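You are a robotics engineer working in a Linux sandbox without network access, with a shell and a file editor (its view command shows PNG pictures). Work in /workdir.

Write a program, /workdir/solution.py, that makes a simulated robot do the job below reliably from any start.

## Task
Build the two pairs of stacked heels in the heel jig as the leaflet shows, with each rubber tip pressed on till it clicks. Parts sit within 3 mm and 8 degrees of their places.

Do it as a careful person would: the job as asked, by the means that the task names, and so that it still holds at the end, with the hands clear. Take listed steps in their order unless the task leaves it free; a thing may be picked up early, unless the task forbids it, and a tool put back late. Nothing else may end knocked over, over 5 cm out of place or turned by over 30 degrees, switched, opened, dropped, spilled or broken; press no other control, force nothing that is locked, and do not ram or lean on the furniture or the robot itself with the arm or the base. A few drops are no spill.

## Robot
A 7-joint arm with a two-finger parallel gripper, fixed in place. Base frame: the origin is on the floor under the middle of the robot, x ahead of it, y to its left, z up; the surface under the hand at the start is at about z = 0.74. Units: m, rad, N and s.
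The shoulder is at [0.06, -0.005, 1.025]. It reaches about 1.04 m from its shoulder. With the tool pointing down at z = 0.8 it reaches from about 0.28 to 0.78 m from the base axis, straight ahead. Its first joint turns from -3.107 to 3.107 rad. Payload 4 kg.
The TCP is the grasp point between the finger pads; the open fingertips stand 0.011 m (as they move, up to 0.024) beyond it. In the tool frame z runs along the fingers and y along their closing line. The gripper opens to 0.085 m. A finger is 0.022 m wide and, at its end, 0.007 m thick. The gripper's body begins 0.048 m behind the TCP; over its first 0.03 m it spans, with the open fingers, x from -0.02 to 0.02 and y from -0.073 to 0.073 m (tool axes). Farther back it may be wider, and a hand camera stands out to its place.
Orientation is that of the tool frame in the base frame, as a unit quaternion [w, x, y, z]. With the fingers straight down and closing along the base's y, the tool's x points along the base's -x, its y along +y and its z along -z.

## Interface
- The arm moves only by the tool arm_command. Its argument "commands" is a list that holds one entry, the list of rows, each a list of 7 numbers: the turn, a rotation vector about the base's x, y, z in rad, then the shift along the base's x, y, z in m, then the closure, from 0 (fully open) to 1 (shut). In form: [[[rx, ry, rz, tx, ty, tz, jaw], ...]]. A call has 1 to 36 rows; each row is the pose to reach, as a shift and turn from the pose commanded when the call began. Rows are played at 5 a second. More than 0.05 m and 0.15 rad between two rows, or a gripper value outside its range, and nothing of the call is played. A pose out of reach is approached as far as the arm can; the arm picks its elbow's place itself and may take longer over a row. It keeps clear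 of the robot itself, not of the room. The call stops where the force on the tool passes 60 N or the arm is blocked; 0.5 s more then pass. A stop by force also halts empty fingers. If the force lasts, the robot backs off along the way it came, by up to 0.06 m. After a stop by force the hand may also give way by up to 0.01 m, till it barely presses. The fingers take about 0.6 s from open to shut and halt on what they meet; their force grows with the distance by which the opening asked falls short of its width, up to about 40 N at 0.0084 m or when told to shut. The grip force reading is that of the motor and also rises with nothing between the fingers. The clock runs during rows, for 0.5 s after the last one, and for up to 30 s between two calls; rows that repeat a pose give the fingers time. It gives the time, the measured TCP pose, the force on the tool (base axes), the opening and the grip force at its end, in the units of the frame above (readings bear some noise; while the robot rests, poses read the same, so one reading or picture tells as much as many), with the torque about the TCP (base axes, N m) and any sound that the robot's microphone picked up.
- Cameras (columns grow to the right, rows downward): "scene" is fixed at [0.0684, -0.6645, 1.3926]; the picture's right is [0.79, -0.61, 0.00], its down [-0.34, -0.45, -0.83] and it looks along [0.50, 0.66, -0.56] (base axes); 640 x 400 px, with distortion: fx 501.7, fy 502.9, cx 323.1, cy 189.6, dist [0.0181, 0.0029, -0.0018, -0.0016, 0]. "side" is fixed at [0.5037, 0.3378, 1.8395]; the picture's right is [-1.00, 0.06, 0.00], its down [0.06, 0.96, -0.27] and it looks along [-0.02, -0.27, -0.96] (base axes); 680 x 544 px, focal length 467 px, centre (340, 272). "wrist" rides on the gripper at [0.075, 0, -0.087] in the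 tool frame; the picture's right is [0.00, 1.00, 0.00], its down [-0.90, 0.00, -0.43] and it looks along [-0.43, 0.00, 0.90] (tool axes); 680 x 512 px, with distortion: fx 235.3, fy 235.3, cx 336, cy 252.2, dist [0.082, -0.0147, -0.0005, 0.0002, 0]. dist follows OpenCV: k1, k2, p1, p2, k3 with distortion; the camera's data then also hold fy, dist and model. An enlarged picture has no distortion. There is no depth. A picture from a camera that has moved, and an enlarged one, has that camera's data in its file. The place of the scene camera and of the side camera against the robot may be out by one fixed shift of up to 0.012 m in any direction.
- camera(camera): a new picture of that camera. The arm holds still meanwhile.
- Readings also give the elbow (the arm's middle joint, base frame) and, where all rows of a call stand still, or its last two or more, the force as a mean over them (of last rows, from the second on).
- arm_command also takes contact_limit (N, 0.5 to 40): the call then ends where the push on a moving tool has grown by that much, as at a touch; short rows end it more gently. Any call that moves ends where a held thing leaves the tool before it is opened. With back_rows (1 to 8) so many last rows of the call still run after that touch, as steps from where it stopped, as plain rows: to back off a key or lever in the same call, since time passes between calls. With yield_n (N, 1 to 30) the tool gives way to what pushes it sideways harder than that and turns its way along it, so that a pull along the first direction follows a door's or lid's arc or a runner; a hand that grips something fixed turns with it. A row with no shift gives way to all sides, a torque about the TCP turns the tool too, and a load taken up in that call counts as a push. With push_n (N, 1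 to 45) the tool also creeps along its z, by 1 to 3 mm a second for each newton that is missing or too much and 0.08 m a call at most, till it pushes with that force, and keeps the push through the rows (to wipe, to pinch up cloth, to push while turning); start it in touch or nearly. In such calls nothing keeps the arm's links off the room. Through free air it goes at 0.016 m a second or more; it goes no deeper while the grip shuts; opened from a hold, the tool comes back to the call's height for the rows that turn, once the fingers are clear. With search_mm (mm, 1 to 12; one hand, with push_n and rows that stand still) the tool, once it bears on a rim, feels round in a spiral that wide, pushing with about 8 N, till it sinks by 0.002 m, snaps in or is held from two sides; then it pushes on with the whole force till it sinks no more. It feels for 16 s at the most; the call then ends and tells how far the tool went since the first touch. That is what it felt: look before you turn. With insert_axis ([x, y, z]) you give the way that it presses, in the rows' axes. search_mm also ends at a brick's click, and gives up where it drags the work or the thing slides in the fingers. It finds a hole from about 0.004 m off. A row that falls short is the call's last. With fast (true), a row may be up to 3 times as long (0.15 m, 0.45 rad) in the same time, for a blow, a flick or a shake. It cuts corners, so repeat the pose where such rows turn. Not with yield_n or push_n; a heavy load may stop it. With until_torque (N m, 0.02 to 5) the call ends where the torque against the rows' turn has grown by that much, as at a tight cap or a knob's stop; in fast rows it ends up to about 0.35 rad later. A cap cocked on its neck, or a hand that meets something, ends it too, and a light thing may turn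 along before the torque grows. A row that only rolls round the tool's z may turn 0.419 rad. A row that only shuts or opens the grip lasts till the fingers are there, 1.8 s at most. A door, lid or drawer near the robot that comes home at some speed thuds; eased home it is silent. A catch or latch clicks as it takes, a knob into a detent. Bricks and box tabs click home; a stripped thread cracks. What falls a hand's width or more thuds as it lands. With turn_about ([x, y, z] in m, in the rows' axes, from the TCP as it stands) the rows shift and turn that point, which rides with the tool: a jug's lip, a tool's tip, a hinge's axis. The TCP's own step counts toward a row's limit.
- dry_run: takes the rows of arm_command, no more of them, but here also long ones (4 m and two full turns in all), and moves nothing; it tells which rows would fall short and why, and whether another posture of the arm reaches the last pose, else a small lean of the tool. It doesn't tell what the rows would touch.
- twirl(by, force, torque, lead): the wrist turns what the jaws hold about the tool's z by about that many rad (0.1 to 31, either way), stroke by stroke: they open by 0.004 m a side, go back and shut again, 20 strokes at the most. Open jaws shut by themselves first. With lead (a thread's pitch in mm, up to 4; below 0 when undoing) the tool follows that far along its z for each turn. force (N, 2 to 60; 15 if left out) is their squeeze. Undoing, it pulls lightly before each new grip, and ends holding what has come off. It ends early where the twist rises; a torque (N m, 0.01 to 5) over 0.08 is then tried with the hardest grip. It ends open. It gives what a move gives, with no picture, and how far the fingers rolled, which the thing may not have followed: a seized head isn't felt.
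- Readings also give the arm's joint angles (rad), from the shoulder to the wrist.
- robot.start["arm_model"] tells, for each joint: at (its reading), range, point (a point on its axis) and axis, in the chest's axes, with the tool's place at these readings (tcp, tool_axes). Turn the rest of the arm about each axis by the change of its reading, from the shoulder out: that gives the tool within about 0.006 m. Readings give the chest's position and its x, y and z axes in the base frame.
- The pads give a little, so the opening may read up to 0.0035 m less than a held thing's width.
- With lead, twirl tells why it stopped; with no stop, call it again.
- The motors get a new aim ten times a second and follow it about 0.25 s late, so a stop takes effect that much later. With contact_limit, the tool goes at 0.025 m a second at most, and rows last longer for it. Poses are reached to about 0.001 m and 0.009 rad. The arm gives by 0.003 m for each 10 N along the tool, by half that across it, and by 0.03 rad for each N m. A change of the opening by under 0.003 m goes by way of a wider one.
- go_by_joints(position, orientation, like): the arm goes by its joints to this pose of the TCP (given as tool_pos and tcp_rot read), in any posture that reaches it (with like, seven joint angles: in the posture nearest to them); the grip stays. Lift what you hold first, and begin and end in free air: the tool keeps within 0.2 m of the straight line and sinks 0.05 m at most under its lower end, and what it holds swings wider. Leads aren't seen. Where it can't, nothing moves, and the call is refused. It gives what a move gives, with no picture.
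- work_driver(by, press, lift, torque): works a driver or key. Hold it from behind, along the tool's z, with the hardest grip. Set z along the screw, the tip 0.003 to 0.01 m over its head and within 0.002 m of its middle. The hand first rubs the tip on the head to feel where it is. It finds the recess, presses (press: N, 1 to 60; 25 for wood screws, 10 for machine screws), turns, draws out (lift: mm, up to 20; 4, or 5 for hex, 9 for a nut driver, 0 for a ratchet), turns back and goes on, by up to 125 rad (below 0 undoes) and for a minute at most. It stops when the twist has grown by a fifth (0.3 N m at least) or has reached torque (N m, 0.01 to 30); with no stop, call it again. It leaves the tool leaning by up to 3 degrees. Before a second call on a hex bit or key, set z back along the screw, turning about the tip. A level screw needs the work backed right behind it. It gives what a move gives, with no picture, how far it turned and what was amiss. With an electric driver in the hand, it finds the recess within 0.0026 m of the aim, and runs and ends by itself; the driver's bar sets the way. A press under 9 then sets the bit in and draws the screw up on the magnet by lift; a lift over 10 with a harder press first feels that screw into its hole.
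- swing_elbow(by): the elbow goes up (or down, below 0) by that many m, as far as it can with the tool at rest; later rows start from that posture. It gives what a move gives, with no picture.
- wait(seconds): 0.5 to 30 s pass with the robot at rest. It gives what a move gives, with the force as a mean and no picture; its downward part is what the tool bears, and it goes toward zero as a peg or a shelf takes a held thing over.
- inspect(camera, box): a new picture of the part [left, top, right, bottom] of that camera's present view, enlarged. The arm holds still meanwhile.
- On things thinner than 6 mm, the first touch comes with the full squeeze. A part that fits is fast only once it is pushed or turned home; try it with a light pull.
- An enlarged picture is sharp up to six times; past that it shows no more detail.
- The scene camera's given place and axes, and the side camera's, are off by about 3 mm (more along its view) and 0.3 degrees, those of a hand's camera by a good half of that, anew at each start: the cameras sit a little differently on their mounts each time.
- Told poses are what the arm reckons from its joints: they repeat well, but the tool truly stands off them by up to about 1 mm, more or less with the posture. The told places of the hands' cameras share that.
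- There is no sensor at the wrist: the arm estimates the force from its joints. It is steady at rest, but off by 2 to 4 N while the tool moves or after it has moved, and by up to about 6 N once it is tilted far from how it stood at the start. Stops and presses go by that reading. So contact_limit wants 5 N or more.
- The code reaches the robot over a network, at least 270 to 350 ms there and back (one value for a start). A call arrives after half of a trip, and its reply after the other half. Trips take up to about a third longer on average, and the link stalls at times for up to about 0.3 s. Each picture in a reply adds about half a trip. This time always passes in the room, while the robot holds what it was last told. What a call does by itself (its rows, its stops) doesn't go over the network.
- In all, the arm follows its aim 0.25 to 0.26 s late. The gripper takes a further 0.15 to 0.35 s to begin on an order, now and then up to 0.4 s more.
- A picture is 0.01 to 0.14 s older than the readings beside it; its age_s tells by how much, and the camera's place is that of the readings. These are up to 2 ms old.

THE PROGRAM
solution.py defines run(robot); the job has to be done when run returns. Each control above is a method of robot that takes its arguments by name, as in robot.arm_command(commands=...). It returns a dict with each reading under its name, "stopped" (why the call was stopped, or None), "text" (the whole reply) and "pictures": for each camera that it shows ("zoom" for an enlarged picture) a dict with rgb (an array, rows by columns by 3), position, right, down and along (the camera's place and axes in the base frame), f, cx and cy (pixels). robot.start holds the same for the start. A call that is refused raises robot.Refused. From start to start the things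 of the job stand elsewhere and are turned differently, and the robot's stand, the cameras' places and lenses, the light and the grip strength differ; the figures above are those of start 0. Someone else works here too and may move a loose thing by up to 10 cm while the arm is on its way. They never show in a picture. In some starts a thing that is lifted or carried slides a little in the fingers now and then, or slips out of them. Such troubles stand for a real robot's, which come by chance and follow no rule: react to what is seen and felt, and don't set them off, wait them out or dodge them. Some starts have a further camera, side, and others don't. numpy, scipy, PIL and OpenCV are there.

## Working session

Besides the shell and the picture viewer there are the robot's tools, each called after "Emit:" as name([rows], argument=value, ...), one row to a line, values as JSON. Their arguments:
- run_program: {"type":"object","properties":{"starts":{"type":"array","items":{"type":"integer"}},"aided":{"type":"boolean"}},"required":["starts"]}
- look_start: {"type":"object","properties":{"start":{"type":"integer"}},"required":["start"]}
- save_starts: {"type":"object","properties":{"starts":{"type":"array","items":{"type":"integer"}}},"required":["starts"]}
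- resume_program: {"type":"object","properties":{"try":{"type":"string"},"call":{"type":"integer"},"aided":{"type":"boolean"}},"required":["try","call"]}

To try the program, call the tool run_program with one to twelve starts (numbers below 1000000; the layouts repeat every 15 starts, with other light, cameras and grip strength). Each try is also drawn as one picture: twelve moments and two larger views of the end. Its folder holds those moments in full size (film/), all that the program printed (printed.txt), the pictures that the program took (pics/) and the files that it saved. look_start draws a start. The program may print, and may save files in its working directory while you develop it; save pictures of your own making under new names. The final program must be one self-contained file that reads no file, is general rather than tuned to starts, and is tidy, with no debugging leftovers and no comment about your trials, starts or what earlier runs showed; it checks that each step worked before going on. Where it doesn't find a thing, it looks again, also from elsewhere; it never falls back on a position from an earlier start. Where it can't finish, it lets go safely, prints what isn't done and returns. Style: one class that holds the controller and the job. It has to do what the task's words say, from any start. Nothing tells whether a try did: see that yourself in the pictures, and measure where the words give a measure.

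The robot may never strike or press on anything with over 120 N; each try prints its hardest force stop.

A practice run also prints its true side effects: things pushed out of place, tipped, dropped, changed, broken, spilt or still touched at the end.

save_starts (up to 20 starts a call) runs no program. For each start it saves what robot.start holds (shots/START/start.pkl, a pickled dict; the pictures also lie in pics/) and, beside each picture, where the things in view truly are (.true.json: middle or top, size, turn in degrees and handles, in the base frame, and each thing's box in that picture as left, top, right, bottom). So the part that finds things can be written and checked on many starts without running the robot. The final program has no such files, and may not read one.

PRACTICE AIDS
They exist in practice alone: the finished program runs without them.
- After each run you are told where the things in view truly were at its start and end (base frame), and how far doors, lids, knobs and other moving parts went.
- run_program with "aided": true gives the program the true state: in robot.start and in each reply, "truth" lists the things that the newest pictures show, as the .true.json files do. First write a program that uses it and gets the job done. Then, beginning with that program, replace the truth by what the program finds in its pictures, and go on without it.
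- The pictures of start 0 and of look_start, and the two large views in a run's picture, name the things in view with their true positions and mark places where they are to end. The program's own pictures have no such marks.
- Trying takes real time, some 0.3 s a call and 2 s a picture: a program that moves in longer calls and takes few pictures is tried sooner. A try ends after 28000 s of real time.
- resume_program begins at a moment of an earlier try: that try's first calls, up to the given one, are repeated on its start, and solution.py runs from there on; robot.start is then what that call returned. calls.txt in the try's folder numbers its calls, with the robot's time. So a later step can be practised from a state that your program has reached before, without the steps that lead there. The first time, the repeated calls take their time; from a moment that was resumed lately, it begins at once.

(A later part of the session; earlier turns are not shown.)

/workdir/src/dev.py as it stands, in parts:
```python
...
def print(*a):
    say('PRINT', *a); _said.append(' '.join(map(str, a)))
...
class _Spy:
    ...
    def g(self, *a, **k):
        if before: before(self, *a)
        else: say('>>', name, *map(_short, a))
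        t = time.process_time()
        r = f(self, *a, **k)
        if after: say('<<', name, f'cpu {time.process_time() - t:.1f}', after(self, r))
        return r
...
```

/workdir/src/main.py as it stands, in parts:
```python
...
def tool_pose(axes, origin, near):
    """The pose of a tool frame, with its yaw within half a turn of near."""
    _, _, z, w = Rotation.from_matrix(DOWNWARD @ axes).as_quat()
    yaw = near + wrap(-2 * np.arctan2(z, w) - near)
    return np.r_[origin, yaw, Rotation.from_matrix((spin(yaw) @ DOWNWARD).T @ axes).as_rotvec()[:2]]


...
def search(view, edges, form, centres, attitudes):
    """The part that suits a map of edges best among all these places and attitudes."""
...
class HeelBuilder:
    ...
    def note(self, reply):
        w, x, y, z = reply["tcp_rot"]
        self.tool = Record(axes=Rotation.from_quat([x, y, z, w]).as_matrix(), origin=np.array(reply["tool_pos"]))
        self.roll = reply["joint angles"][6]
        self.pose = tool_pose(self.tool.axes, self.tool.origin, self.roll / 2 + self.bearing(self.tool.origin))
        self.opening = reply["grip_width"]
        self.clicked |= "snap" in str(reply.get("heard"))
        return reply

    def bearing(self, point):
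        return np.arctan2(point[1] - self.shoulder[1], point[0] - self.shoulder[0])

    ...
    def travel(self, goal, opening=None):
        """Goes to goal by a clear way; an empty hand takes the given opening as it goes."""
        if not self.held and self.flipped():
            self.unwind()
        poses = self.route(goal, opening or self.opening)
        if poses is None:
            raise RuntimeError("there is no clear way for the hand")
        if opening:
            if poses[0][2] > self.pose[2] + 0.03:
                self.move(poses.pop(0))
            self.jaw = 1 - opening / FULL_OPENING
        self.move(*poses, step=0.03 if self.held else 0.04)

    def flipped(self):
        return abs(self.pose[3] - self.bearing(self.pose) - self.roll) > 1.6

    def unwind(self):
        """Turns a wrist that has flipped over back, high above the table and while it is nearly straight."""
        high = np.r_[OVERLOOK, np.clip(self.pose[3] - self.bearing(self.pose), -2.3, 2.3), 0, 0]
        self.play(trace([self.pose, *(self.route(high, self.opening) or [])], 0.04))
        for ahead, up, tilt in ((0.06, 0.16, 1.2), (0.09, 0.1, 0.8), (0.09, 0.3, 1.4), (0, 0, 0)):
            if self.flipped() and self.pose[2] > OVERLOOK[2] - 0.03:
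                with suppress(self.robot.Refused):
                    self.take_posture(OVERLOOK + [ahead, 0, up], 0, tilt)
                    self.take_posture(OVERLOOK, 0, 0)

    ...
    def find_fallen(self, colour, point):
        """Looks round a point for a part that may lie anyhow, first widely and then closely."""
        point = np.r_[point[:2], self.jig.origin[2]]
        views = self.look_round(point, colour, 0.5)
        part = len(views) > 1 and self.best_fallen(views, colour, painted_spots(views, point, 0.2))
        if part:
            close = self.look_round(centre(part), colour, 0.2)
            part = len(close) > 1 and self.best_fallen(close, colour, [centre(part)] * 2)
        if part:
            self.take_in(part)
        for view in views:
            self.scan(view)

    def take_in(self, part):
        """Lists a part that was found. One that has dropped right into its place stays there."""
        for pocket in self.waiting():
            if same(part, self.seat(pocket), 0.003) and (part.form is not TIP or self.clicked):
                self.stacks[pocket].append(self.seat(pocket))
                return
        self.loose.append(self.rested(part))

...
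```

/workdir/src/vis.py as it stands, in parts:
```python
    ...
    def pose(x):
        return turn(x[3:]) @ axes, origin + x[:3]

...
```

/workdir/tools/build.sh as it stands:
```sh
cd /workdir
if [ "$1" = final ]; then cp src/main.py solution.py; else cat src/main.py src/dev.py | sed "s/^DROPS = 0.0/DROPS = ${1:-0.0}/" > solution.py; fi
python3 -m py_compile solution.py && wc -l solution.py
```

```bash
cd /workdir && sed -n 462,510p runs/016_start35/log.txt | grep -v picture | cut -c1-230 | sed 's/F \[[^]]*\]//'; python3 - <<'EOF'
import glob,re,numpy as np
np.set_printoptions(precision=2,suppress=True,linewidth=200)
for f in sorted(glob.glob('/workdir/runs/0[01][9126]_start*/log.txt')):
    Q=np.array([eval(g.group(1)) for l in open(f) for g in [re.search(r" q (\[.*?\])",l)] if g])
    if len(Q): print(f.split('/')[-2],'q1',Q[:,0].min(),Q[:,0].max(),'q2 min',Q[:,1].min(),'q3',Q[:,2].min(),Q[:,2].max(),'q5',Q[:,4].min(),Q[:,4].max(),'q7',Q[:,6].min(),Q[:,6].max())
EOF
```

```text
<< best_fallen cpu 8.2 [brown [ 0.4122 -0.0036  0.7487] yaw -50.2 z [-0.018  0.007 -1.   ] sc 0.92 sh 0.90 me 0.92]
>> take_in [brown [ 0.4122 -0.0036  0.7487] yaw -50.2 z [-0.018  0.007 -1.   ] sc 0.92 sh 0.90 me 0.92]
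<< take_in cpu 0.0 None
>> scan rec
<< scan cpu 0.8 (6, [])
>> scan rec
<< scan cpu 1.6 (6, [])
>> scan rec
<< scan cpu 1.2 (6, [])
<< find_fallen cpu 34.1 None
<< seek cpu 34.1 None
>> pick grasp[[brown [ 0.4122 -0.0036  0.7484] yaw -50.2 z [ 0.  0. -1.] sc 0.92 sh 0.90 me 0.92] ang 0 tilt 138 m 0.008 w 0.0465 pose [ 0.4093  0.0029  0.7645  2.2647 -0.     -0.7418]]
#239 t=607.0 arm_command (23, [-0.8293, 0.2684, 1.9037, 0.0949, -0.1033, -0.1218, 0.2661]) {} p [0.3985, 0.0158, 0.798]  w 0.0624 0.1 q [0.38, 0.79, -0.45, 2.43, 1.58, 1.06, -0.03]  
#240 t=608.1 arm_command (1, [0.0, 0.0, 0.0, 0.0, 0.0, 0.0, 0.2661]) {} p [0.3987, 0.0155, 0.7978]  w 0.0624 0.1 q [0.37, 0.79, -0.45, 2.43, 1.58, 1.06, -0.03]  
>> confirm [brown [ 0.4122 -0.0036  0.7484] yaw -50.2 z [ 0.  0. -1.] sc 0.92 sh 0.90 me 0.92]
<< confirm cpu 0.1 [brown [ 0.4128 -0.0048  0.7484] yaw -50.4 z [ 0.  0. -1.] sc 0.95 sh 0.98 me 0.92]
#242 t=610.1 arm_command (2, [0.0017, -0.0041, -0.0046, 0.0112, -0.0137, -0.018, 0.2661]) {} p [0.4108, 0.0016, 0.7798]  w 0.0624 0.0 q [0.33, 0.85, -0.41, 2.43, 1.68, 1.05, -0.08]  
#243 t=611.7 arm_command (4, [-0.0016, -0.0017, 0.0006, -0.0009, 0.0002, -0.0153, 0.2661]) {'contact_limit': 7} p [0.4094, 0.002, 0.7638]  w 0.0624 0.1 q [0.35, 0.91, -0.4, 2.43, 1.73, 1.07, -0.14]  
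#244 t=613.8 arm_command (3, [0.0, -0.0, -0.0, 0.0, 0.0, 0.0, 1.0]) {} p [0.4095, 0.0021, 0.7643]  w 0.0464 31.0 q [0.34, 0.9, -0.4, 2.43, 1.73, 1.07, -0.14]  
<< pick cpu 0.1 [brown [ 0.0053 -0.002   0.0167] yaw -179.8 z [ 0.675 -0.002  0.738] sc 0.95 sh 0.98 me 0.92]
>> set_aside
#245 t=619.2 arm_command (20, [1.8924, 0.4263, -0.6386, -0.0147, 0.0123, 0.02, 1.0]) {} p [0.3948, 0.0143, 0.7847]  w 0.0464 31.5 q [-1.5, 1.57, -1.11, 2.05, 0.41, 0.66, 1.69]  
#246 t=621.6 arm_command (7, [0.0056, 0.0006, 0.0022, -0.0, 0.0001, -0.0255, 1.0]) {'contact_limit': 5} p [0.3948, 0.0137, 0.7632]  w 0.0464 31.9 q [-1.5, 1.61, -1.08, 2.02, 0.43, 0.66, 1.71]  STOP stopped in row
#247 t=623.5 arm_command (3, [-0.0, -0.0, -0.0, 0.0, 0.0, 0.0, 0.2676]) {} p [0.3948, 0.0137, 0.7632]  w 0.0621 0.2 q [-1.5, 1.61, -1.08, 2.02, 0.43, 0.66, 1.71]  
#248 t=624.9 arm_command (3, [-0.0, -0.0, -0.0, 0.0, 0.0, 0.04, 0.2676]) {} p [0.3942, 0.0141, 0.8026]  w 0.0624 0.0 q [-1.5, 1.54, -1.14, 2.06, 0.38, 0.67, 1.67]  
<< set_aside cpu 0.4 None
>> seek
>> find_fallen brown [0.3972 0.031  0.7612]
#249 t=630.4 arm_command (23, [-0.6918, 1.0336, -1.2824, -0.0921, -0.1151, 0.113, 0.2676]) {} p [0.3029, -0.1008, 0.916]  w 0.0624 0.0 q [-2.67, -0.19, -2.06, 2.23, -0.23, 0.84, 0.62]  
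#251 t=633.9 arm_command (7, [-0.0078, -0.0986, 0.2468, 0.0283, 0.1251, 0.0296, 0.2676]) {} p [0.3307, 0.0246, 0.946]  w 0.0621 0.0 q [-2.14, -0.0, -2.15, 2.22, -0.0, 0.81, 0.1]  
#253 t=637.5 arm_command (8, [0.0093, 0.1019, -0.2488, 0.0125, 0.1606, -0.0304, 0.2676]) {} p [0.3436, 0.1852, 0.9145]  w 0.0621 0.1 q [-2.06, -0.32, -2.41, 2.03, -0.28, 0.89, -0.34]  
>> best_fallen list3 brown [[ 0.3912  0.031   0.7427] [ 0.5292 -0.104   0.7457] [ 0.5142 -0.089   0.7787] [ 0.5022 -0.077   0.8057] [ 0.5232 -0.02    0.7577]]
<< best_fallen cpu 18.7 [brown [0.395  0.0234 0.7402] yaw 76.2 z [-0.013 -0.006  1.   ] sc 0.95 sh 0.94 me 0.95]
#255 t=661.6 arm_command (11, [-0.0065, -0.0055, -0.0243, -0.0449, -0.292, 0.0061, 0.2676]) {} p [0.2988, -0.1068, 0.9213]  w 0.0621 0.0 q [-2.68, -0.16, -2.06, 2.22, -0.19, 0.85, 0.57]  
#257 t=665.1 arm_command (7, [-0.0041, -0.0982, 0.2474, 0.0321, 0.1245, 0.0293, 0.2676]) {} p [0.3304, 0.0183, 0.9501]  w 0.0624 0.2 q [-2.19, 0.01, -2.19, 2.22, 0.01, 0.83, 0.08]  
#259 t=669.2 arm_command (10, [0.0065, 0.1021, -0.2444, 0.0163, 0.16, -0.0295, 0.2676]) {} p [0.3475, 0.1774, 0.9207]  w 0.0624 0.1 q [-2.05, -0.31, -2.37, 2.02, -0.28, 0.92, -0.34]  
>> best_fallen list3 brown list2
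<< best_fallen cpu 8.3 [brown [0.3948 0.0235 0.74  ] yaw 76.3 z [-0.011 -0.006  1.   ] sc 0.95 sh 0.92 me 0.95]
>> take_in [brown [0.3948 0.0235 0.74  ] yaw 76.3 z [-0.011 -0.006  1.   ] sc 0.95 sh 0.92 me 0.95]
<< take_in cpu 0.0 None
>> scan rec
<< scan cpu 0.5 (6, [])
009_start0 q1 -0.82 0.8 q2 min -0.13 q3 -0.92 0.5 q5 -0.39 0.84 q7 -1.88 1.45
009_start10 q1 -0.82 0.75 q2 min -0.13 q3 -0.91 0.31 q5 -0.13 0.82 q7 -1.87 1.37
009_start11 q1 -1.06 0.86 q2 min -0.13 q3 -0.9 0.85 q5 -0.72 0.82 q7 -1.87 1.79
009_start12 q1 -1.05 0.58 q2 min -0.13 q3 -1.04 0.13 q5 -0.11 0.97 q7 -1.97 1.22
009_start13 q1 -1.0 0.57 q2 min -0.13 q3 -0.96 0.53 q5 -0.47 0.85 q7 -1.8 1.65
009_start2 q1 -0.98 0.57 q2 min -0.13 q3 -1.02 0.19 q5 -0.18 0.98 q7 -1.75 1.54
009_start4 q1 -0.51 0.17 q2 min -0.13 q3 -0.52 0.45 q5 -0.47 0.47 q7 -0.99 1.01
009_start5 q1 -1.17 0.64 q2 min -0.13 q3 -1.01 0.41 q5 -0.38 0.91 q7 -1.85 1.39
009_start6 q1 -1.11 0.68 q2 min -0.13 q3 -0.96 0.43 q5 -0.38 0.84 q7 -1.82 1.66
009_start7 q1 -0.76 0.75 q2 min -0.13 q3 -0.94 0.55 q5 -0.52 0.88 q7 -2.13 1.43
009_start8 q1 -0.92 0.56 q2 min -0.13 q3 -0.92 0.48 q5 -0.38 0.82 q7 -1.76 1.67
009_start9 q1 -0.86 0.92 q2 min -0.13 q3 -0.88 0.66 q5 -0.67 0.8 q7 -1.93 1.44
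011_start1 q1 -1.36 1.47 q2 min -0.13 q3 -1.33 2.6 q5 -0.06 3.05 q7 -3.06 1.15
011_start10 q1 -1.27 1.35 q2 min -0.13 q3 -1.1 2.54 q5 -0.06 2.42 q7 -3.06 1.33
011_start11 q1 -1.45 0.61 q2 min -0.13 q3 -1.58 0.27 q5 -0.24 1.09 q7 -2.12 1.33
011_start14 q1 -1.11 1.47 q2 min -0.13 q3 -1.16 2.57 q5 -0.2 2.58 q7 -3.07 1.29
011_start3 q1 -1.77 1.94 q2 min -0.74 q3 -1.71 2.52 q5 -0.74 2.47 q7 -3.06 1.69
011_start4 q1 -1.4 1.33 q2 min -0.13 q3 -1.42 2.61 q5 -0.07 3.06 q7 -3.06 1.68
011_start6 q1 -1.11 1.47 q2 min -0.13 q3 -1.18 2.57 q5 -0.07 2.6 q7 -3.06 1.29
011_start8 q1 -1.62 1.26 q2 min -0.13 q3 -1.35 2.59 q5 -0.38 3.05 q7 -3.07 2.18
012_start1 q1 -1.69 2.06 q2 min -0.13 q3 -1.26 1.25 q5 -0.76 0.89 q7 -2.6 1.87
012_start10 q1 -0.85 0.85 q2 min -0.13 q3 -0.93 1.16 q5 -0.54 2.85 q7 -1.88 1.63
012_start14 q1 -1.32 1.4 q2 min -0.13 q3 -1.32 1.66 q5 -0.98 1.39 q7 -1.79 2.39
012_start2 q1 -1.19 0.94 q2 min -0.13 q3 -1.0 1.46 q5 -0.17 2.84 q7 -2.75 1.52
012_start4 q1 -1.16 0.55 q2 min -0.13 q3 -1.1 0.76 q5 -0.74 1.23 q7 -1.84 1.7
012_start6 q1 -1.17 2.14 q2 min -0.13 q3 -1.26 1.44 q5 -0.87 1.26 q7 -2.02 1.58
012_start7 q1 -1.42 0.7 q2 min -0.13 q3 -1.27 0.24 q5 -0.19 1.1 q7 -2.36 1.06
012_start8 q1 -1.78 0.54 q2 min -0.13 q3 -1.32 0.52 q5 -0.39 1.46 q7 -1.93 1.92
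016_start30 q1 -0.88 0.67 q2 min -0.13 q3 -0.98 0.38 q5 -0.34 0.87 q7 -1.87 1.56
016_start31 q1 -0.96 0.83 q2 min -0.13 q3 -1.0 0.23 q5 -0.19 0.96 q7 -2.01 1.17
016_start32 q1 -1.0 0.54 q2 min -0.13 q3 -1.05 0.14 q5 -0.14 1.0 q7 -1.75 1.54
016_start33 q1 -1.37 1.01 q2 min -0.34 q3 -1.49 1.43 q5 -0.17 3.05 q7 -2.78 1.57
016_start34 q1 -1.0 0.83 q2 min -0.13 q3 -0.96 1.01 q5 -0.96 1.02 q7 -1.83 1.95
016_start35 q1 -3.06 0.57 q2 min -1.23 q3 -2.47 0.24 q5 -1.23 1.73 q7 -1.89 2.13
016_start36 q1 -1.94 0.82 q2 min -0.13 q3 -1.21 0.61 q5 -0.43 1.22 q7 -1.87 1.83
016_start37 q1 -0.76 0.92 q2 min -0.13 q3 -0.92 0.75 q5 -0.7 0.81 q7 -2.02 1.63
016_start38 q1 -1.01 0.55 q2 min -0.13 q3 -0.93 0.46 q5 -0.41 0.82 q7 -1.75 2.07
016_start39 q1 -1.03 0.94 q2 min -0.13 q3 -0.96 0.67 q5 -0.73 0.87 q7 -2.19 1.62
```

```bash
cd /workdir && grep -h "<< best_fallen" runs/01[1-6]_start*/log.txt | grep -o "me [0-9.]*" | sort | uniq -c | awk '{printf "%s:%s ",$3,$1}'; echo; grep -h "<< best_fallen.*None" runs/01[1-6]_start*/log.txt | wc -l; grep "<< best_fallen" runs/01[1-6]_start*/log.txt | awk '{m=$NF; sub(/\]/,"",m); if (m!="None" && m+0<0.55) print}' | cut -c1-190
```

```text
0.29:1 0.43:1 0.44:1 0.47:2 0.51:1 0.53:1 0.55:2 0.58:3 0.61:1 0.62:2 0.63:2 0.64:1 0.65:1 0.66:1 0.67:3 0.68:4 0.69:2 0.70:3 0.71:3 0.72:5 0.73:4 0.74:8 0.75:6 0.76:11 0.77:10 0.78:13 0.79:12 0.80:10 0.81:10 0.82:12 0.83:11 0.84:13 0.85:9 0.86:8 0.87:4 0.88:7 0.89:5 0.90:13 0.91:13 0.92:33 0.93:33 0.94:20 0.95:19 0.96:23 0.97:8 
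1
runs/012_start8/log.txt:<< best_fallen cpu 15.4 [grey [ 0.4626 -0.3427  0.7607] yaw -105.7 z [ 0.96  -0.271 -0.075] sc 0.57 sh 0.57 me 0.51]
runs/013_start5/log.txt:<< best_fallen cpu 10.2 [black [ 0.5143 -0.2666  0.7686] yaw 71.9 z [-0.183 -0.978 -0.099] sc 0.48 sh 0.46 me 0.47]
runs/013_start9/log.txt:<< best_fallen cpu 14.7 [orange [0.4985 0.2821 0.7623] yaw -56.4 z [ 0.831  0.552 -0.065] sc 0.61 sh 0.59 me 0.53]
runs/013_start9/log.txt:<< best_fallen cpu 9.5 [black [0.4868 0.1272 0.7537] yaw 118.3 z [-0.244  0.389  0.888] sc 0.48 sh 0.43 me 0.47]
runs/015_start27/log.txt:<< best_fallen cpu 13.9 [black [0.4328 0.3175 0.7542] yaw -160.4 z [-0.107  0.446  0.889] sc 0.46 sh 0.42 me 0.43]
runs/016_start30/log.txt:<< best_fallen cpu 18.2 [rubber [ 0.6714 -0.0281  0.7658] yaw -105.1 z [-0.977 -0.018 -0.212] sc 0.55 sh 0.35 me 0.44]
runs/016_start30/log.txt:<< best_fallen cpu 8.3 [rubber [ 0.6583 -0.028   0.7644] yaw -82.1 z [ 1.     0.001 -0.012] sc 0.54 sh 0.37 me 0.29]
```

```bash
cd /workdir && python3 - <<'EOF'
p='src/main.py'; s=open(p).read()
def rep(a,b,n=1):
    global s
    assert s.count(a)==n,(s.count(a),a)
    s=s.replace(a,b)
rep('''        self.roll = reply["joint angles"][6]
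        self.pose = tool_pose(self.tool.axes, self.tool.origin, self.roll / 2 + self.bearing(self.tool.origin))
''','''        _, _, upper_arm, _, forearm, _, roll = reply["joint angles"]
        self.pose = tool_pose(self.tool.axes, self.tool.origin, roll / 2 + self.bearing(self.tool.origin))
        self.twisted = max(abs(upper_arm), abs(forearm)) > 1.7
''')
rep('''    def flipped(self):
        return abs(self.pose[3] - self.bearing(self.pose) - self.roll) > 1.6

''','')
rep("self.flipped()","self.twisted",2)
rep('''"""Turns a wrist that has flipped over back, high above the table and while it is nearly straight."""''',
    '''"""Brings a twisted arm back to its usual posture, high above the table and with the wrist nearly straight."""''')
rep('''        if part:
            self.take_in(part)
        for view in views:''','''        if part and part.merit > 0.42:
            self.take_in(part)
        for view in views:''')
open(p,'w').write(s)
EOF
awk 'length>120' src/main.py; sh tools/build.sh final; cp src/main.py src/main_v5.py
```

```text
1221 solution.py
```

Emit:
run_program(starts=[100,101,102,103,104,105,106,107,108,109,110,111])

```text
start 100: the program ran to its end; ended at 582 s after 283 calls; force stops 0; side effects: none; picture: runs/017_start100/film.png
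truly, at the start (base frame, m): red heel core middle [0.63, 0.346, 0.767], turned 81.0 degrees; cream heel lift middle [0.782, 0.31, 0.744], turned -105.0 degrees; brown heel lift middle [0.696, -0.399, 0.744], turned 128.0 degrees; red heel core middle [0.45, -0.195, 0.767], turned -9.0 degrees; cream heel lift middle [0.452, -0.306, 0.744], turned -64.0 degrees; brown heel lift middle [0.56, 0.163, 0.744], turned -175.0 degrees; black heel core middle [0.711, -0.25, 0.767], turned 5.0 degrees; orange heel lift middle [0.484, 0.163, 0.744], turned -114.0 degrees; grey heel lift middle [0.529, -0.113, 0.744], turned 39.0 degrees; black heel core middle [0.579, 0.242, 0.767], turned -160.0 degrees; orange heel lift middle [0.562, -0.32, 0.744], turned -49.0 degrees; grey heel lift middle [0.504, 0.345, 0.744], turned -21.0 degrees; rubber heel tip middle [0.542, 0.425, 0.744], turned 178.0 degrees; rubber heel tip middle [0.459, 0.074, 0.744], turned 30.0 degrees; rubber heel tip middle [0.473, 0.254, 0.744], turned 101.0 degrees; rubber heel tip middle [0.506, -0.024, 0.744], turned 22.0 degrees
truly, at the end (base frame, m): red heel core middle [0.63, 0.136, 0.779], turned -90.0 degrees; cream heel lift middle [0.632, 0.136, 0.788], turned -90.0 degrees; brown heel lift middle [0.632, 0.052, 0.797], turned -89.0 degrees; red heel core middle [0.63, 0.052, 0.779], turned -90.0 degrees; cream heel lift middle [0.632, 0.053, 0.788], turned -89.0 degrees; brown heel lift middle [0.632, 0.136, 0.797], turned -90.0 degrees; black heel core middle [0.63, -0.116, 0.779], turned -90.0 degrees; orange heel lift middle [0.632, -0.032, 0.788], turned -89.0 degrees; grey heel lift middle [0.632, -0.116, 0.797], turned -90.0 degrees; black heel core middle [0.63, -0.032, 0.779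], turned -90.0 degrees; orange heel lift middle [0.632, -0.115, 0.788], turned -90.0 degrees; grey heel lift middle [0.632, -0.031, 0.797], turned -90.0 degrees; rubber heel tip middle [0.632, -0.116, 0.807], turned -90.0 degrees; rubber heel tip middle [0.633, 0.052, 0.807], turned -90.0 degrees; rubber heel tip middle [0.632, 0.136, 0.807], turned -90.0 degrees; rubber heel tip middle [0.633, -0.032, 0.807], turned -90.0 degrees
All four heels are built, and each tip has clicked.

start 101: the program ran to its end; ended at 626 s after 304 calls; force stops 0; side effects: none; picture: runs/017_start101/film.png
truly, at the start (base frame, m): red heel core middle [0.654, 0.329, 0.767], turned 83.0 degrees; cream heel lift middle [0.555, 0.266, 0.744], turned -95.0 degrees; brown heel lift middle [0.528, -0.141, 0.744], turned 54.0 degrees; red heel core middle [0.736, -0.366, 0.767], turned -27.0 degrees; cream heel lift middle [0.633, -0.334, 0.744], turned 28.0 degrees; brown heel lift middle [0.619, 0.477, 0.744], turned -76.0 degrees; black heel core middle [0.634, -0.435, 0.767], turned -70.0 degrees; orange heel lift middle [0.493, 0.41, 0.744], turned 141.0 degrees; grey heel lift middle [0.793, -0.237, 0.744], turned 114.0 degrees; black heel core middle [0.572, 0.343, 0.767], turned 90.0 degrees; orange heel lift middle [0.514, -0.037, 0.744], turned 1.0 degrees; grey heel lift middle [0.765, 0.339, 0.744], turned 114.0 degrees; rubber heel tip middle [0.485, 0.222, 0.744], turned -113.0 degrees; rubber heel tip middle [0.502, -0.267, 0.744], turned -28.0 degrees; rubber heel tip middle [0.469, 0.11, 0.744], turned -30.0 degrees; rubber heel tip middle [0.589, -0.249, 0.744], turned -173.0 degrees
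truly, at the end (base frame, m): red heel core middle [0.63, 0.136, 0.779], turned -90.0 degrees; cream heel lift middle [0.632, 0.136, 0.788], turned -90.0 degrees; brown heel lift middle [0.632, 0.053, 0.797], turned -89.0 degrees; red heel core middle [0.63, 0.053, 0.779], turned -90.0 degrees; cream heel lift middle [0.631, 0.052, 0.788], turned -90.0 degrees; brown heel lift middle [0.632, 0.137, 0.797], turned -89.0 degrees; black heel core middle [0.63, -0.116, 0.779], turned -90.0 degrees; orange heel lift middle [0.632, -0.116, 0.788], turned -90.0 degrees; grey heel lift middle [0.632, -0.115, 0.797], turned -90.0 degrees; black heel core middle [0.63, -0.032, 0.779], turned -90.0 degrees; orange heel lift middle [0.632, -0.032, 0.788], turned -89.0 degrees; grey heel lift middle [0.632, -0.032, 0.797], turned -90.0 degrees; rubber heel tip middle [0.632, 0.052, 0.807], turned -90.0 degrees; rubber heel tip middle [0.632, -0.032, 0.807], turned -90.0 degrees; rubber heel tip middle [0.632, 0.136, 0.807], turned -90.0 degrees; rubber heel tip middle [0.633, -0.116, 0.807], turned -90.0 degrees
All four heels are built, and each tip has clicked.

start 102: the program ran to its end; ended at 571 s after 284 calls; force stops 0; side effects: none; picture: runs/017_start102/film.png
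truly, at the start (base frame, m): red heel core middle [0.726, 0.297, 0.767], turned -85.0 degrees; cream heel lift middle [0.492, 0.463, 0.744], turned -73.0 degrees; brown heel lift middle [0.456, -0.318, 0.744], turned 179.0 degrees; red heel core middle [0.607, -0.245, 0.767], turned 91.0 degrees; cream heel lift middle [0.699, -0.308, 0.744], turned -139.0 degrees; brown heel lift middle [0.447, -0.089, 0.744], turned -101.0 degrees; black heel core middle [0.561, -0.408, 0.767], turned -57.0 degrees; orange heel lift middle [0.449, 0.228, 0.744], turned -33.0 degrees; grey heel lift middle [0.581, -0.325, 0.744], turned 63.0 degrees; black heel core middle [0.449, 0.321, 0.767], turned 93.0 degrees; orange heel lift middle [0.47, -0.179, 0.744], turned 171.0 degrees; grey heel lift middle [0.523, 0.318, 0.744], turned -100.0 degrees; rubber heel tip middle [0.577, 0.245, 0.744], turned -52.0 degrees; rubber heel tip middle [0.407, -0.005, 0.744], turned -9.0 degrees; rubber heel tip middle [0.46, 0.116, 0.744], turned -139.0 degrees; rubber heel tip middle [0.49, 0.032, 0.744], turned -134.0 degrees
truly, at the end (base frame, m): red heel core middle [0.58, 0.136, 0.779], turned -90.0 degrees; cream heel lift middle [0.582, 0.136, 0.788], turned -90.0 degrees; brown heel lift middle [0.582, 0.136, 0.797], turned -90.0 degrees; red heel core middle [0.58, 0.052, 0.779], turned -90.0 degrees; cream heel lift middle [0.582, 0.052, 0.788], turned -90.0 degrees; brown heel lift middle [0.583, 0.052, 0.797], turned -90.0 degrees; black heel core middle [0.58, -0.116, 0.779], turned -90.0 degrees; orange heel lift middle [0.582, -0.033, 0.788], turned -90.0 degrees; grey heel lift middle [0.582, -0.116, 0.797], turned -90.0 degrees; black heel core middle [0.58, -0.032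, 0.779], turned -90.0 degrees; orange heel lift middle [0.582, -0.116, 0.788], turned -90.0 degrees; grey heel lift middle [0.582, -0.032, 0.797], turned -90.0 degrees; rubber heel tip middle [0.583, -0.116, 0.807], turned -90.0 degrees; rubber heel tip middle [0.582, -0.032, 0.807], turned -90.0 degrees; rubber heel tip middle [0.582, 0.136, 0.807], turned -90.0 degrees; rubber heel tip middle [0.583, 0.052, 0.807], turned -90.0 degrees
All four heels are built, and each tip has clicked.

start 103: the program ran to its end; ended at 632 s after 309 calls; force stops 0; side effects: none; picture: runs/017_start103/film.png
truly, at the start (base frame, m): red heel core middle [0.555, 0.21, 0.767], turned -88.0 degrees; cream heel lift middle [0.505, 0.005, 0.744], turned -69.0 degrees; brown heel lift middle [0.437, -0.072, 0.744], turned -161.0 degrees; red heel core middle [0.666, -0.483, 0.767], turned -90.0 degrees; cream heel lift middle [0.462, -0.301, 0.744], turned 96.0 degrees; brown heel lift middle [0.631, 0.381, 0.744], turned -100.0 degrees; black heel core middle [0.545, -0.387, 0.767], turned -8.0 degrees; orange heel lift middle [0.426, 0.295, 0.744], turned 163.0 degrees; grey heel lift middle [0.715, -0.34, 0.744], turned 129.0 degrees; black heel core middle [0.503, 0.131, 0.767], turned 80.0 degrees; orange heel lift middle [0.438, -0.503, 0.744], turned -61.0 degrees; grey heel lift middle [0.625, 0.266, 0.744], turned -88.0 degrees; rubber heel tip middle [0.42, 0.106, 0.744], turned -105.0 degrees; rubber heel tip middle [0.401, 0.039, 0.744], turned -9.0 degrees; rubber heel tip middle [0.414, -0.23, 0.744], turned 171.0 degrees; rubber heel tip middle [0.484, -0.177, 0.744], turned 27.0 degrees
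truly, at the end (base frame, m): red heel core middle [0.58, 0.087, 0.779], turned -90.0 degrees; cream heel lift middle [0.582, 0.087, 0.788], turned -90.0 degrees; brown heel lift middle [0.582, 0.002, 0.797], turned -90.0 degrees; red heel core middle [0.58, 0.002, 0.779], turned -90.0 degrees; cream heel lift middle [0.581, 0.002, 0.788], turned -90.0 degrees; brown heel lift middle [0.582, 0.087, 0.797], turned -90.0 degrees; black heel core middle [0.58, -0.166, 0.779], turned -90.0 degrees; orange heel lift middle [0.581, -0.082, 0.788], turned -90.0 degrees; grey heel lift middle [0.582, -0.166, 0.797], turned -90.0 degrees; black heel core middle [0.58, -0.082, 0.779], turned -90.0 degrees; orange heel lift middle [0.582, -0.167, 0.788], turned -90.0 degrees; grey heel lift middle [0.582, -0.082, 0.797], turned -90.0 degrees; rubber heel tip middle [0.583, 0.087, 0.807], turned -89.0 degrees; rubber heel tip middle [0.582, 0.002, 0.807], turned -90.0 degrees; rubber heel tip middle [0.583, -0.082, 0.807], turned -90.0 degrees; rubber heel tip middle [0.583, -0.166, 0.807], turned -90.0 degrees
Setback: the red core is not where it was
Setback: the rubber tip slipped out of the fingers
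All four heels are built, and each tip has clicked.

start 104: the program ran to its end; ended at 555 s after 277 calls; force stops 0; side effects: none; picture: runs/017_start104/film.png
truly, at the start (base frame, m): red heel core middle [0.43, 0.19, 0.767], turned 47.0 degrees; cream heel lift middle [0.496, 0.283, 0.744], turned 90.0 degrees; brown heel lift middle [0.615, -0.277, 0.744], turned -162.0 degrees; red heel core middle [0.476, -0.242, 0.767], turned 28.0 degrees; cream heel lift middle [0.43, -0.364, 0.744], turned 40.0 degrees; brown heel lift middle [0.523, 0.196, 0.744], turned -143.0 degrees; black heel core middle [0.518, -0.347, 0.767], turned 166.0 degrees; orange heel lift middle [0.466, 0.066, 0.744], turned 109.0 degrees; grey heel lift middle [0.396, -0.1, 0.744], turned 136.0 degrees; black heel core middle [0.427, 0.394, 0.767], turned -139.0 degrees; orange heel lift middle [0.72, -0.306, 0.744], turned -112.0 degrees; grey heel lift middle [0.623, 0.173, 0.744], turned -47.0 degrees; rubber heel tip middle [0.624, 0.282, 0.744], turned -88.0 degrees; rubber heel tip middle [0.477, -0.147, 0.744], turned 156.0 degrees; rubber heel tip middle [0.478, -0.036, 0.744], turned -11.0 degrees; rubber heel tip middle [0.396, -0.019, 0.744], turned -154.0 degrees
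truly, at the end (base frame, m): red heel core middle [0.58, 0.086, 0.779], turned -89.0 degrees; cream heel lift middle [0.582, 0.086, 0.788], turned -89.0 degrees; brown heel lift middle [0.582, 0.002, 0.797], turned -90.0 degrees; red heel core middle [0.58, 0.002, 0.779], turned -90.0 degrees; cream heel lift middle [0.582, 0.002, 0.788], turned -90.0 degrees; brown heel lift middle [0.582, 0.086, 0.797], turned -89.0 degrees; black heel core middle [0.58, -0.166, 0.779], turned -90.0 degrees; orange heel lift middle [0.582, -0.081, 0.788], turned -90.0 degrees; grey heel lift middle [0.583, -0.082, 0.797], turned -89.0 degrees; black heel core middle [0.58, -0.082, 0.779], turned -90.0 degrees; orange heel lift middle [0.582, -0.165, 0.788], turned -90.0 degrees; grey heel lift middle [0.582, -0.165, 0.797], turned -90.0 degrees; rubber heel tip middle [0.583, 0.086, 0.807], turned -89.0 degrees; rubber heel tip middle [0.583, -0.166, 0.807], turned -90.0 degrees; rubber heel tip middle [0.582, 0.002, 0.807], turned -90.0 degrees; rubber heel tip middle [0.583, -0.082, 0.807], turned -90.0 degrees
All four heels are built, and each tip has clicked.

start 105: the program ran to its end; ended at 564 s after 280 calls; force stops 0; side effects: none; picture: runs/017_start105/film.png
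truly, at the start (base frame, m): red heel core middle [0.483, 0.289, 0.767], turned 153.0 degrees; cream heel lift middle [0.499, 0.2, 0.744], turned -90.0 degrees; brown heel lift middle [0.479, 0.017, 0.744], turned -33.0 degrees; red heel core middle [0.782, -0.341, 0.767], turned 163.0 degrees; cream heel lift middle [0.451, -0.068, 0.744], turned -25.0 degrees; brown heel lift middle [0.543, 0.104, 0.744], turned -150.0 degrees; black heel core middle [0.597, -0.264, 0.767], turned -99.0 degrees; orange heel lift middle [0.468, 0.11, 0.744], turned -175.0 degrees; grey heel lift middle [0.505, -0.312, 0.744], turned 74.0 degrees; black heel core middle [0.583, 0.468, 0.767], turned -87.0 degrees; orange heel lift middle [0.5, -0.156, 0.744], turned 127.0 degrees; grey heel lift middle [0.718, 0.283, 0.744], turned 43.0 degrees; rubber heel tip middle [0.625, 0.345, 0.744], turned -130.0 degrees; rubber heel tip middle [0.554, -0.383, 0.744], turned -14.0 degrees; rubber heel tip middle [0.491, 0.431, 0.744], turned 2.0 degrees; rubber heel tip middle [0.563, 0.002, 0.744], turned 35.0 degrees
truly, at the end (base frame, m): red heel core middle [0.63, 0.137, 0.779], turned -90.0 degrees; cream heel lift middle [0.631, 0.137, 0.788], turned -90.0 degrees; brown heel lift middle [0.632, 0.052, 0.797], turned -90.0 degrees; red heel core middle [0.63, 0.052, 0.779], turned -90.0 degrees; cream heel lift middle [0.632, 0.052, 0.788], turned -90.0 degrees; brown heel lift middle [0.631, 0.137, 0.797], turned -90.0 degrees; black heel core middle [0.63, -0.116, 0.779], turned -89.0 degrees; orange heel lift middle [0.632, -0.032, 0.788], turned -90.0 degrees; grey heel lift middle [0.632, -0.116, 0.797], turned -90.0 degrees; black heel core middle [0.63, -0.032, 0.779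], turned -90.0 degrees; orange heel lift middle [0.632, -0.116, 0.788], turned -90.0 degrees; grey heel lift middle [0.632, -0.032, 0.797], turned -90.0 degrees; rubber heel tip middle [0.632, 0.137, 0.807], turned -90.0 degrees; rubber heel tip middle [0.632, -0.116, 0.807], turned -90.0 degrees; rubber heel tip middle [0.632, 0.052, 0.807], turned -90.0 degrees; rubber heel tip middle [0.632, -0.032, 0.807], turned -90.0 degrees
All four heels are built, and each tip has clicked.

start 106: the program ran to its end; ended at 614 s after 297 calls; force stops 0; side effects: none; picture: runs/017_start106/film.png
truly, at the start (base frame, m): red heel core middle [0.603, 0.311, 0.767], turned -84.0 degrees; cream heel lift middle [0.447, 0.27, 0.744], turned -136.0 degrees; brown heel lift middle [0.502, -0.162, 0.744], turned -2.0 degrees; red heel core middle [0.539, -0.247, 0.767], turned 87.0 degrees; cream heel lift middle [0.523, -0.382, 0.744], turned 180.0 degrees; brown heel lift middle [0.597, 0.398, 0.744], turned 55.0 degrees; black heel core middle [0.649, -0.256, 0.767], turned -55.0 degrees; orange heel lift middle [0.426, 0.473, 0.744], turned 162.0 degrees; grey heel lift middle [0.447, -0.32, 0.744], turned -5.0 degrees; black heel core middle [0.718, 0.403, 0.767], turned 131.0 degrees; orange heel lift middle [0.465, -0.074, 0.744], turned -73.0 degrees; grey heel lift middle [0.503, 0.351, 0.744], turned -89.0 degrees; rubber heel tip middle [0.519, 0.52, 0.744], turned -12.0 degrees; rubber heel tip middle [0.386, -0.07, 0.744], turned -51.0 degrees; rubber heel tip middle [0.436, 0.177, 0.744], turned -71.0 degrees; rubber heel tip middle [0.415, 0.01, 0.744], turned -124.0 degrees
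truly, at the end (base frame, m): red heel core middle [0.58, 0.186, 0.779], turned -90.0 degrees; cream heel lift middle [0.582, 0.186, 0.788], turned -90.0 degrees; brown heel lift middle [0.581, 0.102, 0.797], turned -90.0 degrees; red heel core middle [0.58, 0.103, 0.779], turned -90.0 degrees; cream heel lift middle [0.582, 0.102, 0.788], turned -90.0 degrees; brown heel lift middle [0.582, 0.186, 0.797], turned -90.0 degrees; black heel core middle [0.58, -0.066, 0.779], turned -90.0 degrees; orange heel lift middle [0.582, 0.019, 0.788], turned -89.0 degrees; grey heel lift middle [0.582, -0.066, 0.797], turned -90.0 degrees; black heel core middle [0.58, 0.018, 0.779], turned -90.0 degrees; orange heel lift middle [0.581, -0.066, 0.788], turned -90.0 degrees; grey heel lift middle [0.582, 0.018, 0.797], turned -90.0 degrees; rubber heel tip middle [0.582, 0.103, 0.807], turned -90.0 degrees; rubber heel tip middle [0.582, -0.066, 0.807], turned -90.0 degrees; rubber heel tip middle [0.582, 0.186, 0.807], turned -90.0 degrees; rubber heel tip middle [0.582, 0.018, 0.807], turned -90.0 degrees
Setback: the black core slipped out of the fingers
All four heels are built, and each tip has clicked.

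start 107: the program ran to its end; ended at 589 s after 295 calls; force stops 0; side effects: none; picture: runs/017_start107/film.png
truly, at the start (base frame, m): red heel core middle [0.8, 0.377, 0.767], turned -52.0 degrees; cream heel lift middle [0.502, -0.046, 0.744], turned 179.0 degrees; brown heel lift middle [0.821, -0.442, 0.744], turned -165.0 degrees; red heel core middle [0.717, -0.386, 0.767], turned -99.0 degrees; cream heel lift middle [0.621, -0.465, 0.744], turned 144.0 degrees; brown heel lift middle [0.655, 0.233, 0.744], turned 30.0 degrees; black heel core middle [0.519, -0.278, 0.767], turned -108.0 degrees; orange heel lift middle [0.514, 0.349, 0.744], turned -47.0 degrees; grey heel lift middle [0.597, -0.385, 0.744], turned 69.0 degrees; black heel core middle [0.621, 0.361, 0.767], turned 174.0 degrees; orange heel lift middle [0.518, -0.485, 0.744], turned 39.0 degrees; grey heel lift middle [0.512, 0.227, 0.744], turned 74.0 degrees; rubber heel tip middle [0.56, 0.153, 0.744], turned -179.0 degrees; rubber heel tip middle [0.617, -0.282, 0.744], turned 116.0 degrees; rubber heel tip middle [0.572, -0.079, 0.744], turned -126.0 degrees; rubber heel tip middle [0.693, -0.273, 0.744], turned 34.0 degrees
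truly, at the end (base frame, m): red heel core middle [0.68, 0.087, 0.779], turned -90.0 degrees; cream heel lift middle [0.682, 0.002, 0.788], turned -90.0 degrees; brown heel lift middle [0.682, 0.002, 0.797], turned -90.0 degrees; red heel core middle [0.68, 0.002, 0.779], turned -90.0 degrees; cream heel lift middle [0.681, 0.087, 0.788], turned -90.0 degrees; brown heel lift middle [0.682, 0.087, 0.797], turned -90.0 degrees; black heel core middle [0.681, -0.166, 0.779], turned -90.0 degrees; orange heel lift middle [0.681, -0.083, 0.788], turned -90.0 degrees; grey heel lift middle [0.683, -0.166, 0.797], turned -90.0 degrees; black heel core middle [0.68, -0.082, 0.779], turned -90.0 degrees; orange heel lift middle [0.683, -0.166, 0.788], turned -90.0 degrees; grey heel lift middle [0.682, -0.083, 0.797], turned -90.0 degrees; rubber heel tip middle [0.682, 0.087, 0.807], turned -89.0 degrees; rubber heel tip middle [0.683, 0.002, 0.807], turned -90.0 degrees; rubber heel tip middle [0.682, -0.082, 0.807], turned -90.0 degrees; rubber heel tip middle [0.683, -0.166, 0.807], turned -90.0 degrees
All four heels are built, and each tip has clicked.

start 108: the program ran to its end; ended at 804 s after 360 calls; force stops 0; side effects: none; picture: runs/017_start108/film.png
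truly, at the start (base frame, m): red heel core middle [0.641, 0.392, 0.767], turned -9.0 degrees; cream heel lift middle [0.546, 0.352, 0.744], turned 114.0 degrees; brown heel lift middle [0.428, 0.07, 0.744], turned 23.0 degrees; red heel core middle [0.542, -0.252, 0.767], turned 108.0 degrees; cream heel lift middle [0.437, -0.142, 0.744], turned 107.0 degrees; brown heel lift middle [0.4, 0.54, 0.744], turned -5.0 degrees; black heel core middle [0.664, -0.179, 0.767], turned 153.0 degrees; orange heel lift middle [0.454, 0.361, 0.744], turned 6.0 degrees; grey heel lift middle [0.378, -0.288, 0.744], turned 117.0 degrees; black heel core middle [0.555, 0.44, 0.767], turned -100.0 degrees; orange heel lift middle [0.359, -0.129, 0.744], turned -75.0 degrees; grey heel lift middle [0.483, 0.563, 0.744], turned 86.0 degrees; rubber heel tip middle [0.386, 0.175, 0.744], turned 31.0 degrees; rubber heel tip middle [0.416, -0.025, 0.744], turned -110.0 degrees; rubber heel tip middle [0.454, 0.451, 0.744], turned 38.0 degrees; rubber heel tip middle [0.571, -0.173, 0.744], turned -178.0 degrees
truly, at the end (base frame, m): red heel core middle [0.53, 0.236, 0.779], turned -90.0 degrees; cream heel lift middle [0.531, 0.237, 0.788], turned -91.0 degrees; brown heel lift middle [0.533, 0.151, 0.797], turned -91.0 degrees; red heel core middle [0.53, 0.152, 0.779], turned -90.0 degrees; cream heel lift middle [0.532, 0.151, 0.788], turned -91.0 degrees; brown heel lift middle [0.531, 0.237, 0.797], turned -91.0 degrees; black heel core middle [0.53, -0.016, 0.779], turned -90.0 degrees; orange heel lift middle [0.531, 0.069, 0.788], turned -90.0 degrees; grey heel lift middle [0.531, -0.016, 0.797], turned -89.0 degrees; black heel core middle [0.53, 0.069, 0.779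], turned -90.0 degrees; orange heel lift middle [0.532, -0.016, 0.788], turned -90.0 degrees; grey heel lift middle [0.531, 0.069, 0.797], turned -90.0 degrees; rubber heel tip middle [0.532, 0.152, 0.807], turned -90.0 degrees; rubber heel tip middle [0.532, -0.016, 0.807], turned -90.0 degrees; rubber heel tip middle [0.532, 0.236, 0.807], turned -90.0 degrees; rubber heel tip middle [0.532, 0.069, 0.807], turned -90.0 degrees
Setback: the red core is not where it was
Setback: the rubber tip slipped out of the fingers
Setback: the rubber tip slipped out of the fingers
All four heels are built, and each tip has clicked.

start 109: the program ran to its end; ended at 570 s after 286 calls; force stops 0; side effects: none; picture: runs/017_start109/film.png
truly, at the start (base frame, m): red heel core middle [0.706, 0.222, 0.767], turned -159.0 degrees; cream heel lift middle [0.647, 0.335, 0.744], turned 126.0 degrees; brown heel lift middle [0.386, -0.161, 0.744], turned -44.0 degrees; red heel core middle [0.676, -0.363, 0.767], turned -111.0 degrees; cream heel lift middle [0.465, -0.251, 0.744], turned -100.0 degrees; brown heel lift middle [0.444, -0.013, 0.744], turned 7.0 degrees; black heel core middle [0.55, -0.352, 0.767], turned -78.0 degrees; orange heel lift middle [0.614, 0.201, 0.744], turned -151.0 degrees; grey heel lift middle [0.551, -0.459, 0.744], turned -46.0 degrees; black heel core middle [0.496, 0.247, 0.767], turned 32.0 degrees; orange heel lift middle [0.449, -0.334, 0.744], turned 3.0 degrees; grey heel lift middle [0.549, 0.406, 0.744], turned 88.0 degrees; rubber heel tip middle [0.441, 0.161, 0.744], turned 84.0 degrees; rubber heel tip middle [0.595, -0.264, 0.744], turned -64.0 degrees; rubber heel tip middle [0.481, -0.113,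 0.744], turned 53.0 degrees; rubber heel tip middle [0.47, 0.089, 0.744], turned -38.0 degrees
truly, at the end (base frame, m): red heel core middle [0.58, 0.086, 0.779], turned -90.0 degrees; cream heel lift middle [0.582, 0.086, 0.788], turned -90.0 degrees; brown heel lift middle [0.582, 0.086, 0.797], turned -90.0 degrees; red heel core middle [0.58, 0.002, 0.779], turned -89.0 degrees; cream heel lift middle [0.582, 0.002, 0.788], turned -89.0 degrees; brown heel lift middle [0.582, 0.002, 0.797], turned -90.0 degrees; black heel core middle [0.58, -0.166, 0.779], turned -90.0 degrees; orange heel lift middle [0.582, -0.082, 0.788], turned -90.0 degrees; grey heel lift middle [0.582, -0.166, 0.797], turned -90.0 degrees; black heel core middle [0.58, -0.082, 0.779], turned -90.0 degrees; orange heel lift middle [0.582, -0.166, 0.788], turned -90.0 degrees; grey heel lift middle [0.582, -0.081, 0.797], turned -90.0 degrees; rubber heel tip middle [0.582, 0.002, 0.807], turned -90.0 degrees; rubber heel tip middle [0.583, -0.166, 0.807], turned -90.0 degrees; rubber heel tip middle [0.582, -0.082, 0.807], turned -90.0 degrees; rubber heel tip middle [0.582, 0.086, 0.807], turned -90.0 degrees
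All four heels are built, and each tip has clicked.

start 110: the program ran to its end; ended at 523 s after 269 calls; force stops 0; side effects: none; picture: runs/017_start110/film.png
truly, at the start (base frame, m): red heel core middle [0.591, 0.222, 0.767], turned 97.0 degrees; cream heel lift middle [0.389, 0.15, 0.744], turned 60.0 degrees; brown heel lift middle [0.559, -0.38, 0.744], turned -32.0 degrees; red heel core middle [0.564, -0.518, 0.767], turned 45.0 degrees; cream heel lift middle [0.399, -0.293, 0.744], turned 132.0 degrees; brown heel lift middle [0.483, 0.296, 0.744], turned -115.0 degrees; black heel core middle [0.507, -0.28, 0.767], turned -156.0 degrees; orange heel lift middle [0.385, 0.245, 0.744], turned -172.0 degrees; grey heel lift middle [0.474, -0.431, 0.744], turned -125.0 degrees; black heel core middle [0.499, 0.382, 0.767], turned 174.0 degrees; orange heel lift middle [0.399, -0.497, 0.744], turned -177.0 degrees; grey heel lift middle [0.416, 0.075, 0.744], turned -86.0 degrees; rubber heel tip middle [0.614, 0.352, 0.744], turned -54.0 degrees; rubber heel tip middle [0.328, -0.21, 0.744], turned -77.0 degrees; rubber heel tip middle [0.44, -0.082, 0.744], turned 35.0 degrees; rubber heel tip middle [0.427, -0.199, 0.744], turned -114.0 degrees
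truly, at the end (base frame, m): red heel core middle [0.53, 0.086, 0.779], turned -90.0 degrees; cream heel lift middle [0.531, 0.086, 0.788], turned -90.0 degrees; brown heel lift middle [0.532, 0.002, 0.797], turned -90.0 degrees; red heel core middle [0.53, 0.002, 0.779], turned -90.0 degrees; cream heel lift middle [0.532, 0.002, 0.788], turned -90.0 degrees; brown heel lift middle [0.531, 0.086, 0.797], turned -90.0 degrees; black heel core middle [0.53, -0.166, 0.779], turned -89.0 degrees; orange heel lift middle [0.532, -0.082, 0.788], turned -89.0 degrees; grey heel lift middle [0.532, -0.167, 0.797], turned -90.0 degrees; black heel core middle [0.53, -0.082, 0.779], turned -90.0 degrees; orange heel lift middle [0.532, -0.167, 0.788], turned -89.0 degrees; grey heel lift middle [0.532, -0.082, 0.797], turned -89.0 degrees; rubber heel tip middle [0.532, 0.086, 0.807], turned -90.0 degrees; rubber heel tip middle [0.533, 0.002, 0.807], turned -90.0 degrees; rubber heel tip middle [0.532, -0.082, 0.807], turned -90.0 degrees; rubber heel tip middle [0.532, -0.166, 0.807], turned -90.0 degrees
Setback: the black core is not where it was
All four heels are built, and each tip has clicked.

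start 111: the program ran to its end; ended at 582 s after 282 calls; force stops 0; side effects: none; picture: runs/017_start111/film.png
truly, at the start (base frame, m): red heel core middle [0.423, 0.126, 0.767], turned -131.0 degrees; cream heel lift middle [0.504, 0.362, 0.744], turned 80.0 degrees; brown heel lift middle [0.52, -0.44, 0.744], turned 139.0 degrees; red heel core middle [0.629, -0.4, 0.767], turned 160.0 degrees; cream heel lift middle [0.437, -0.38, 0.744], turned -119.0 degrees; brown heel lift middle [0.72, 0.276, 0.744], turned 175.0 degrees; black heel core middle [0.435, -0.504, 0.767], turned -20.0 degrees; orange heel lift middle [0.612, 0.278, 0.744], turned 32.0 degrees; grey heel lift middle [0.477, -0.205, 0.744], turned -154.0 degrees; black heel core middle [0.43, 0.34, 0.767], turned -2.0 degrees; orange heel lift middle [0.537, -0.291, 0.744], turned -117.0 degrees; grey heel lift middle [0.637, 0.393, 0.744], turned -78.0 degrees; rubber heel tip middle [0.515, 0.197, 0.744], turned -111.0 degrees; rubber heel tip middle [0.424, -0.12, 0.744], turned 101.0 degrees; rubber heel tip middle [0.409, 0.036, 0.744], turned 111.0 degrees; rubber heel tip middle [0.495, -0.11, 0.744], turned -1.0 degrees
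truly, at the end (base frame, m): red heel core middle [0.58, 0.086, 0.779], turned -89.0 degrees; cream heel lift middle [0.582, 0.086, 0.788], turned -90.0 degrees; brown heel lift middle [0.582, 0.002, 0.797], turned -90.0 degrees; red heel core middle [0.58, 0.002, 0.779], turned -90.0 degrees; cream heel lift middle [0.582, 0.003, 0.788], turned -91.0 degrees; brown heel lift middle [0.582, 0.086, 0.797], turned -89.0 degrees; black heel core middle [0.58, -0.166, 0.779], turned -90.0 degrees; orange heel lift middle [0.582, -0.082, 0.788], turned -90.0 degrees; grey heel lift middle [0.582, -0.166, 0.797], turned -90.0 degrees; black heel core middle [0.58, -0.082, 0.779], turned -90.0 degrees; orange heel lift middle [0.581, -0.166, 0.788], turned -90.0 degrees; grey heel lift middle [0.582, -0.082, 0.797], turned -90.0 degrees; rubber heel tip middle [0.582, 0.086, 0.807], turned -89.0 degrees; rubber heel tip middle [0.582, -0.166, 0.807], turned -90.0 degrees; rubber heel tip middle [0.582, 0.002, 0.807], turned -90.0 degrees; rubber heel tip middle [0.582, -0.082, 0.807], turned -90.0 degrees
Setback: the red core is not where it was
All four heels are built, and each tip has clicked.
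```

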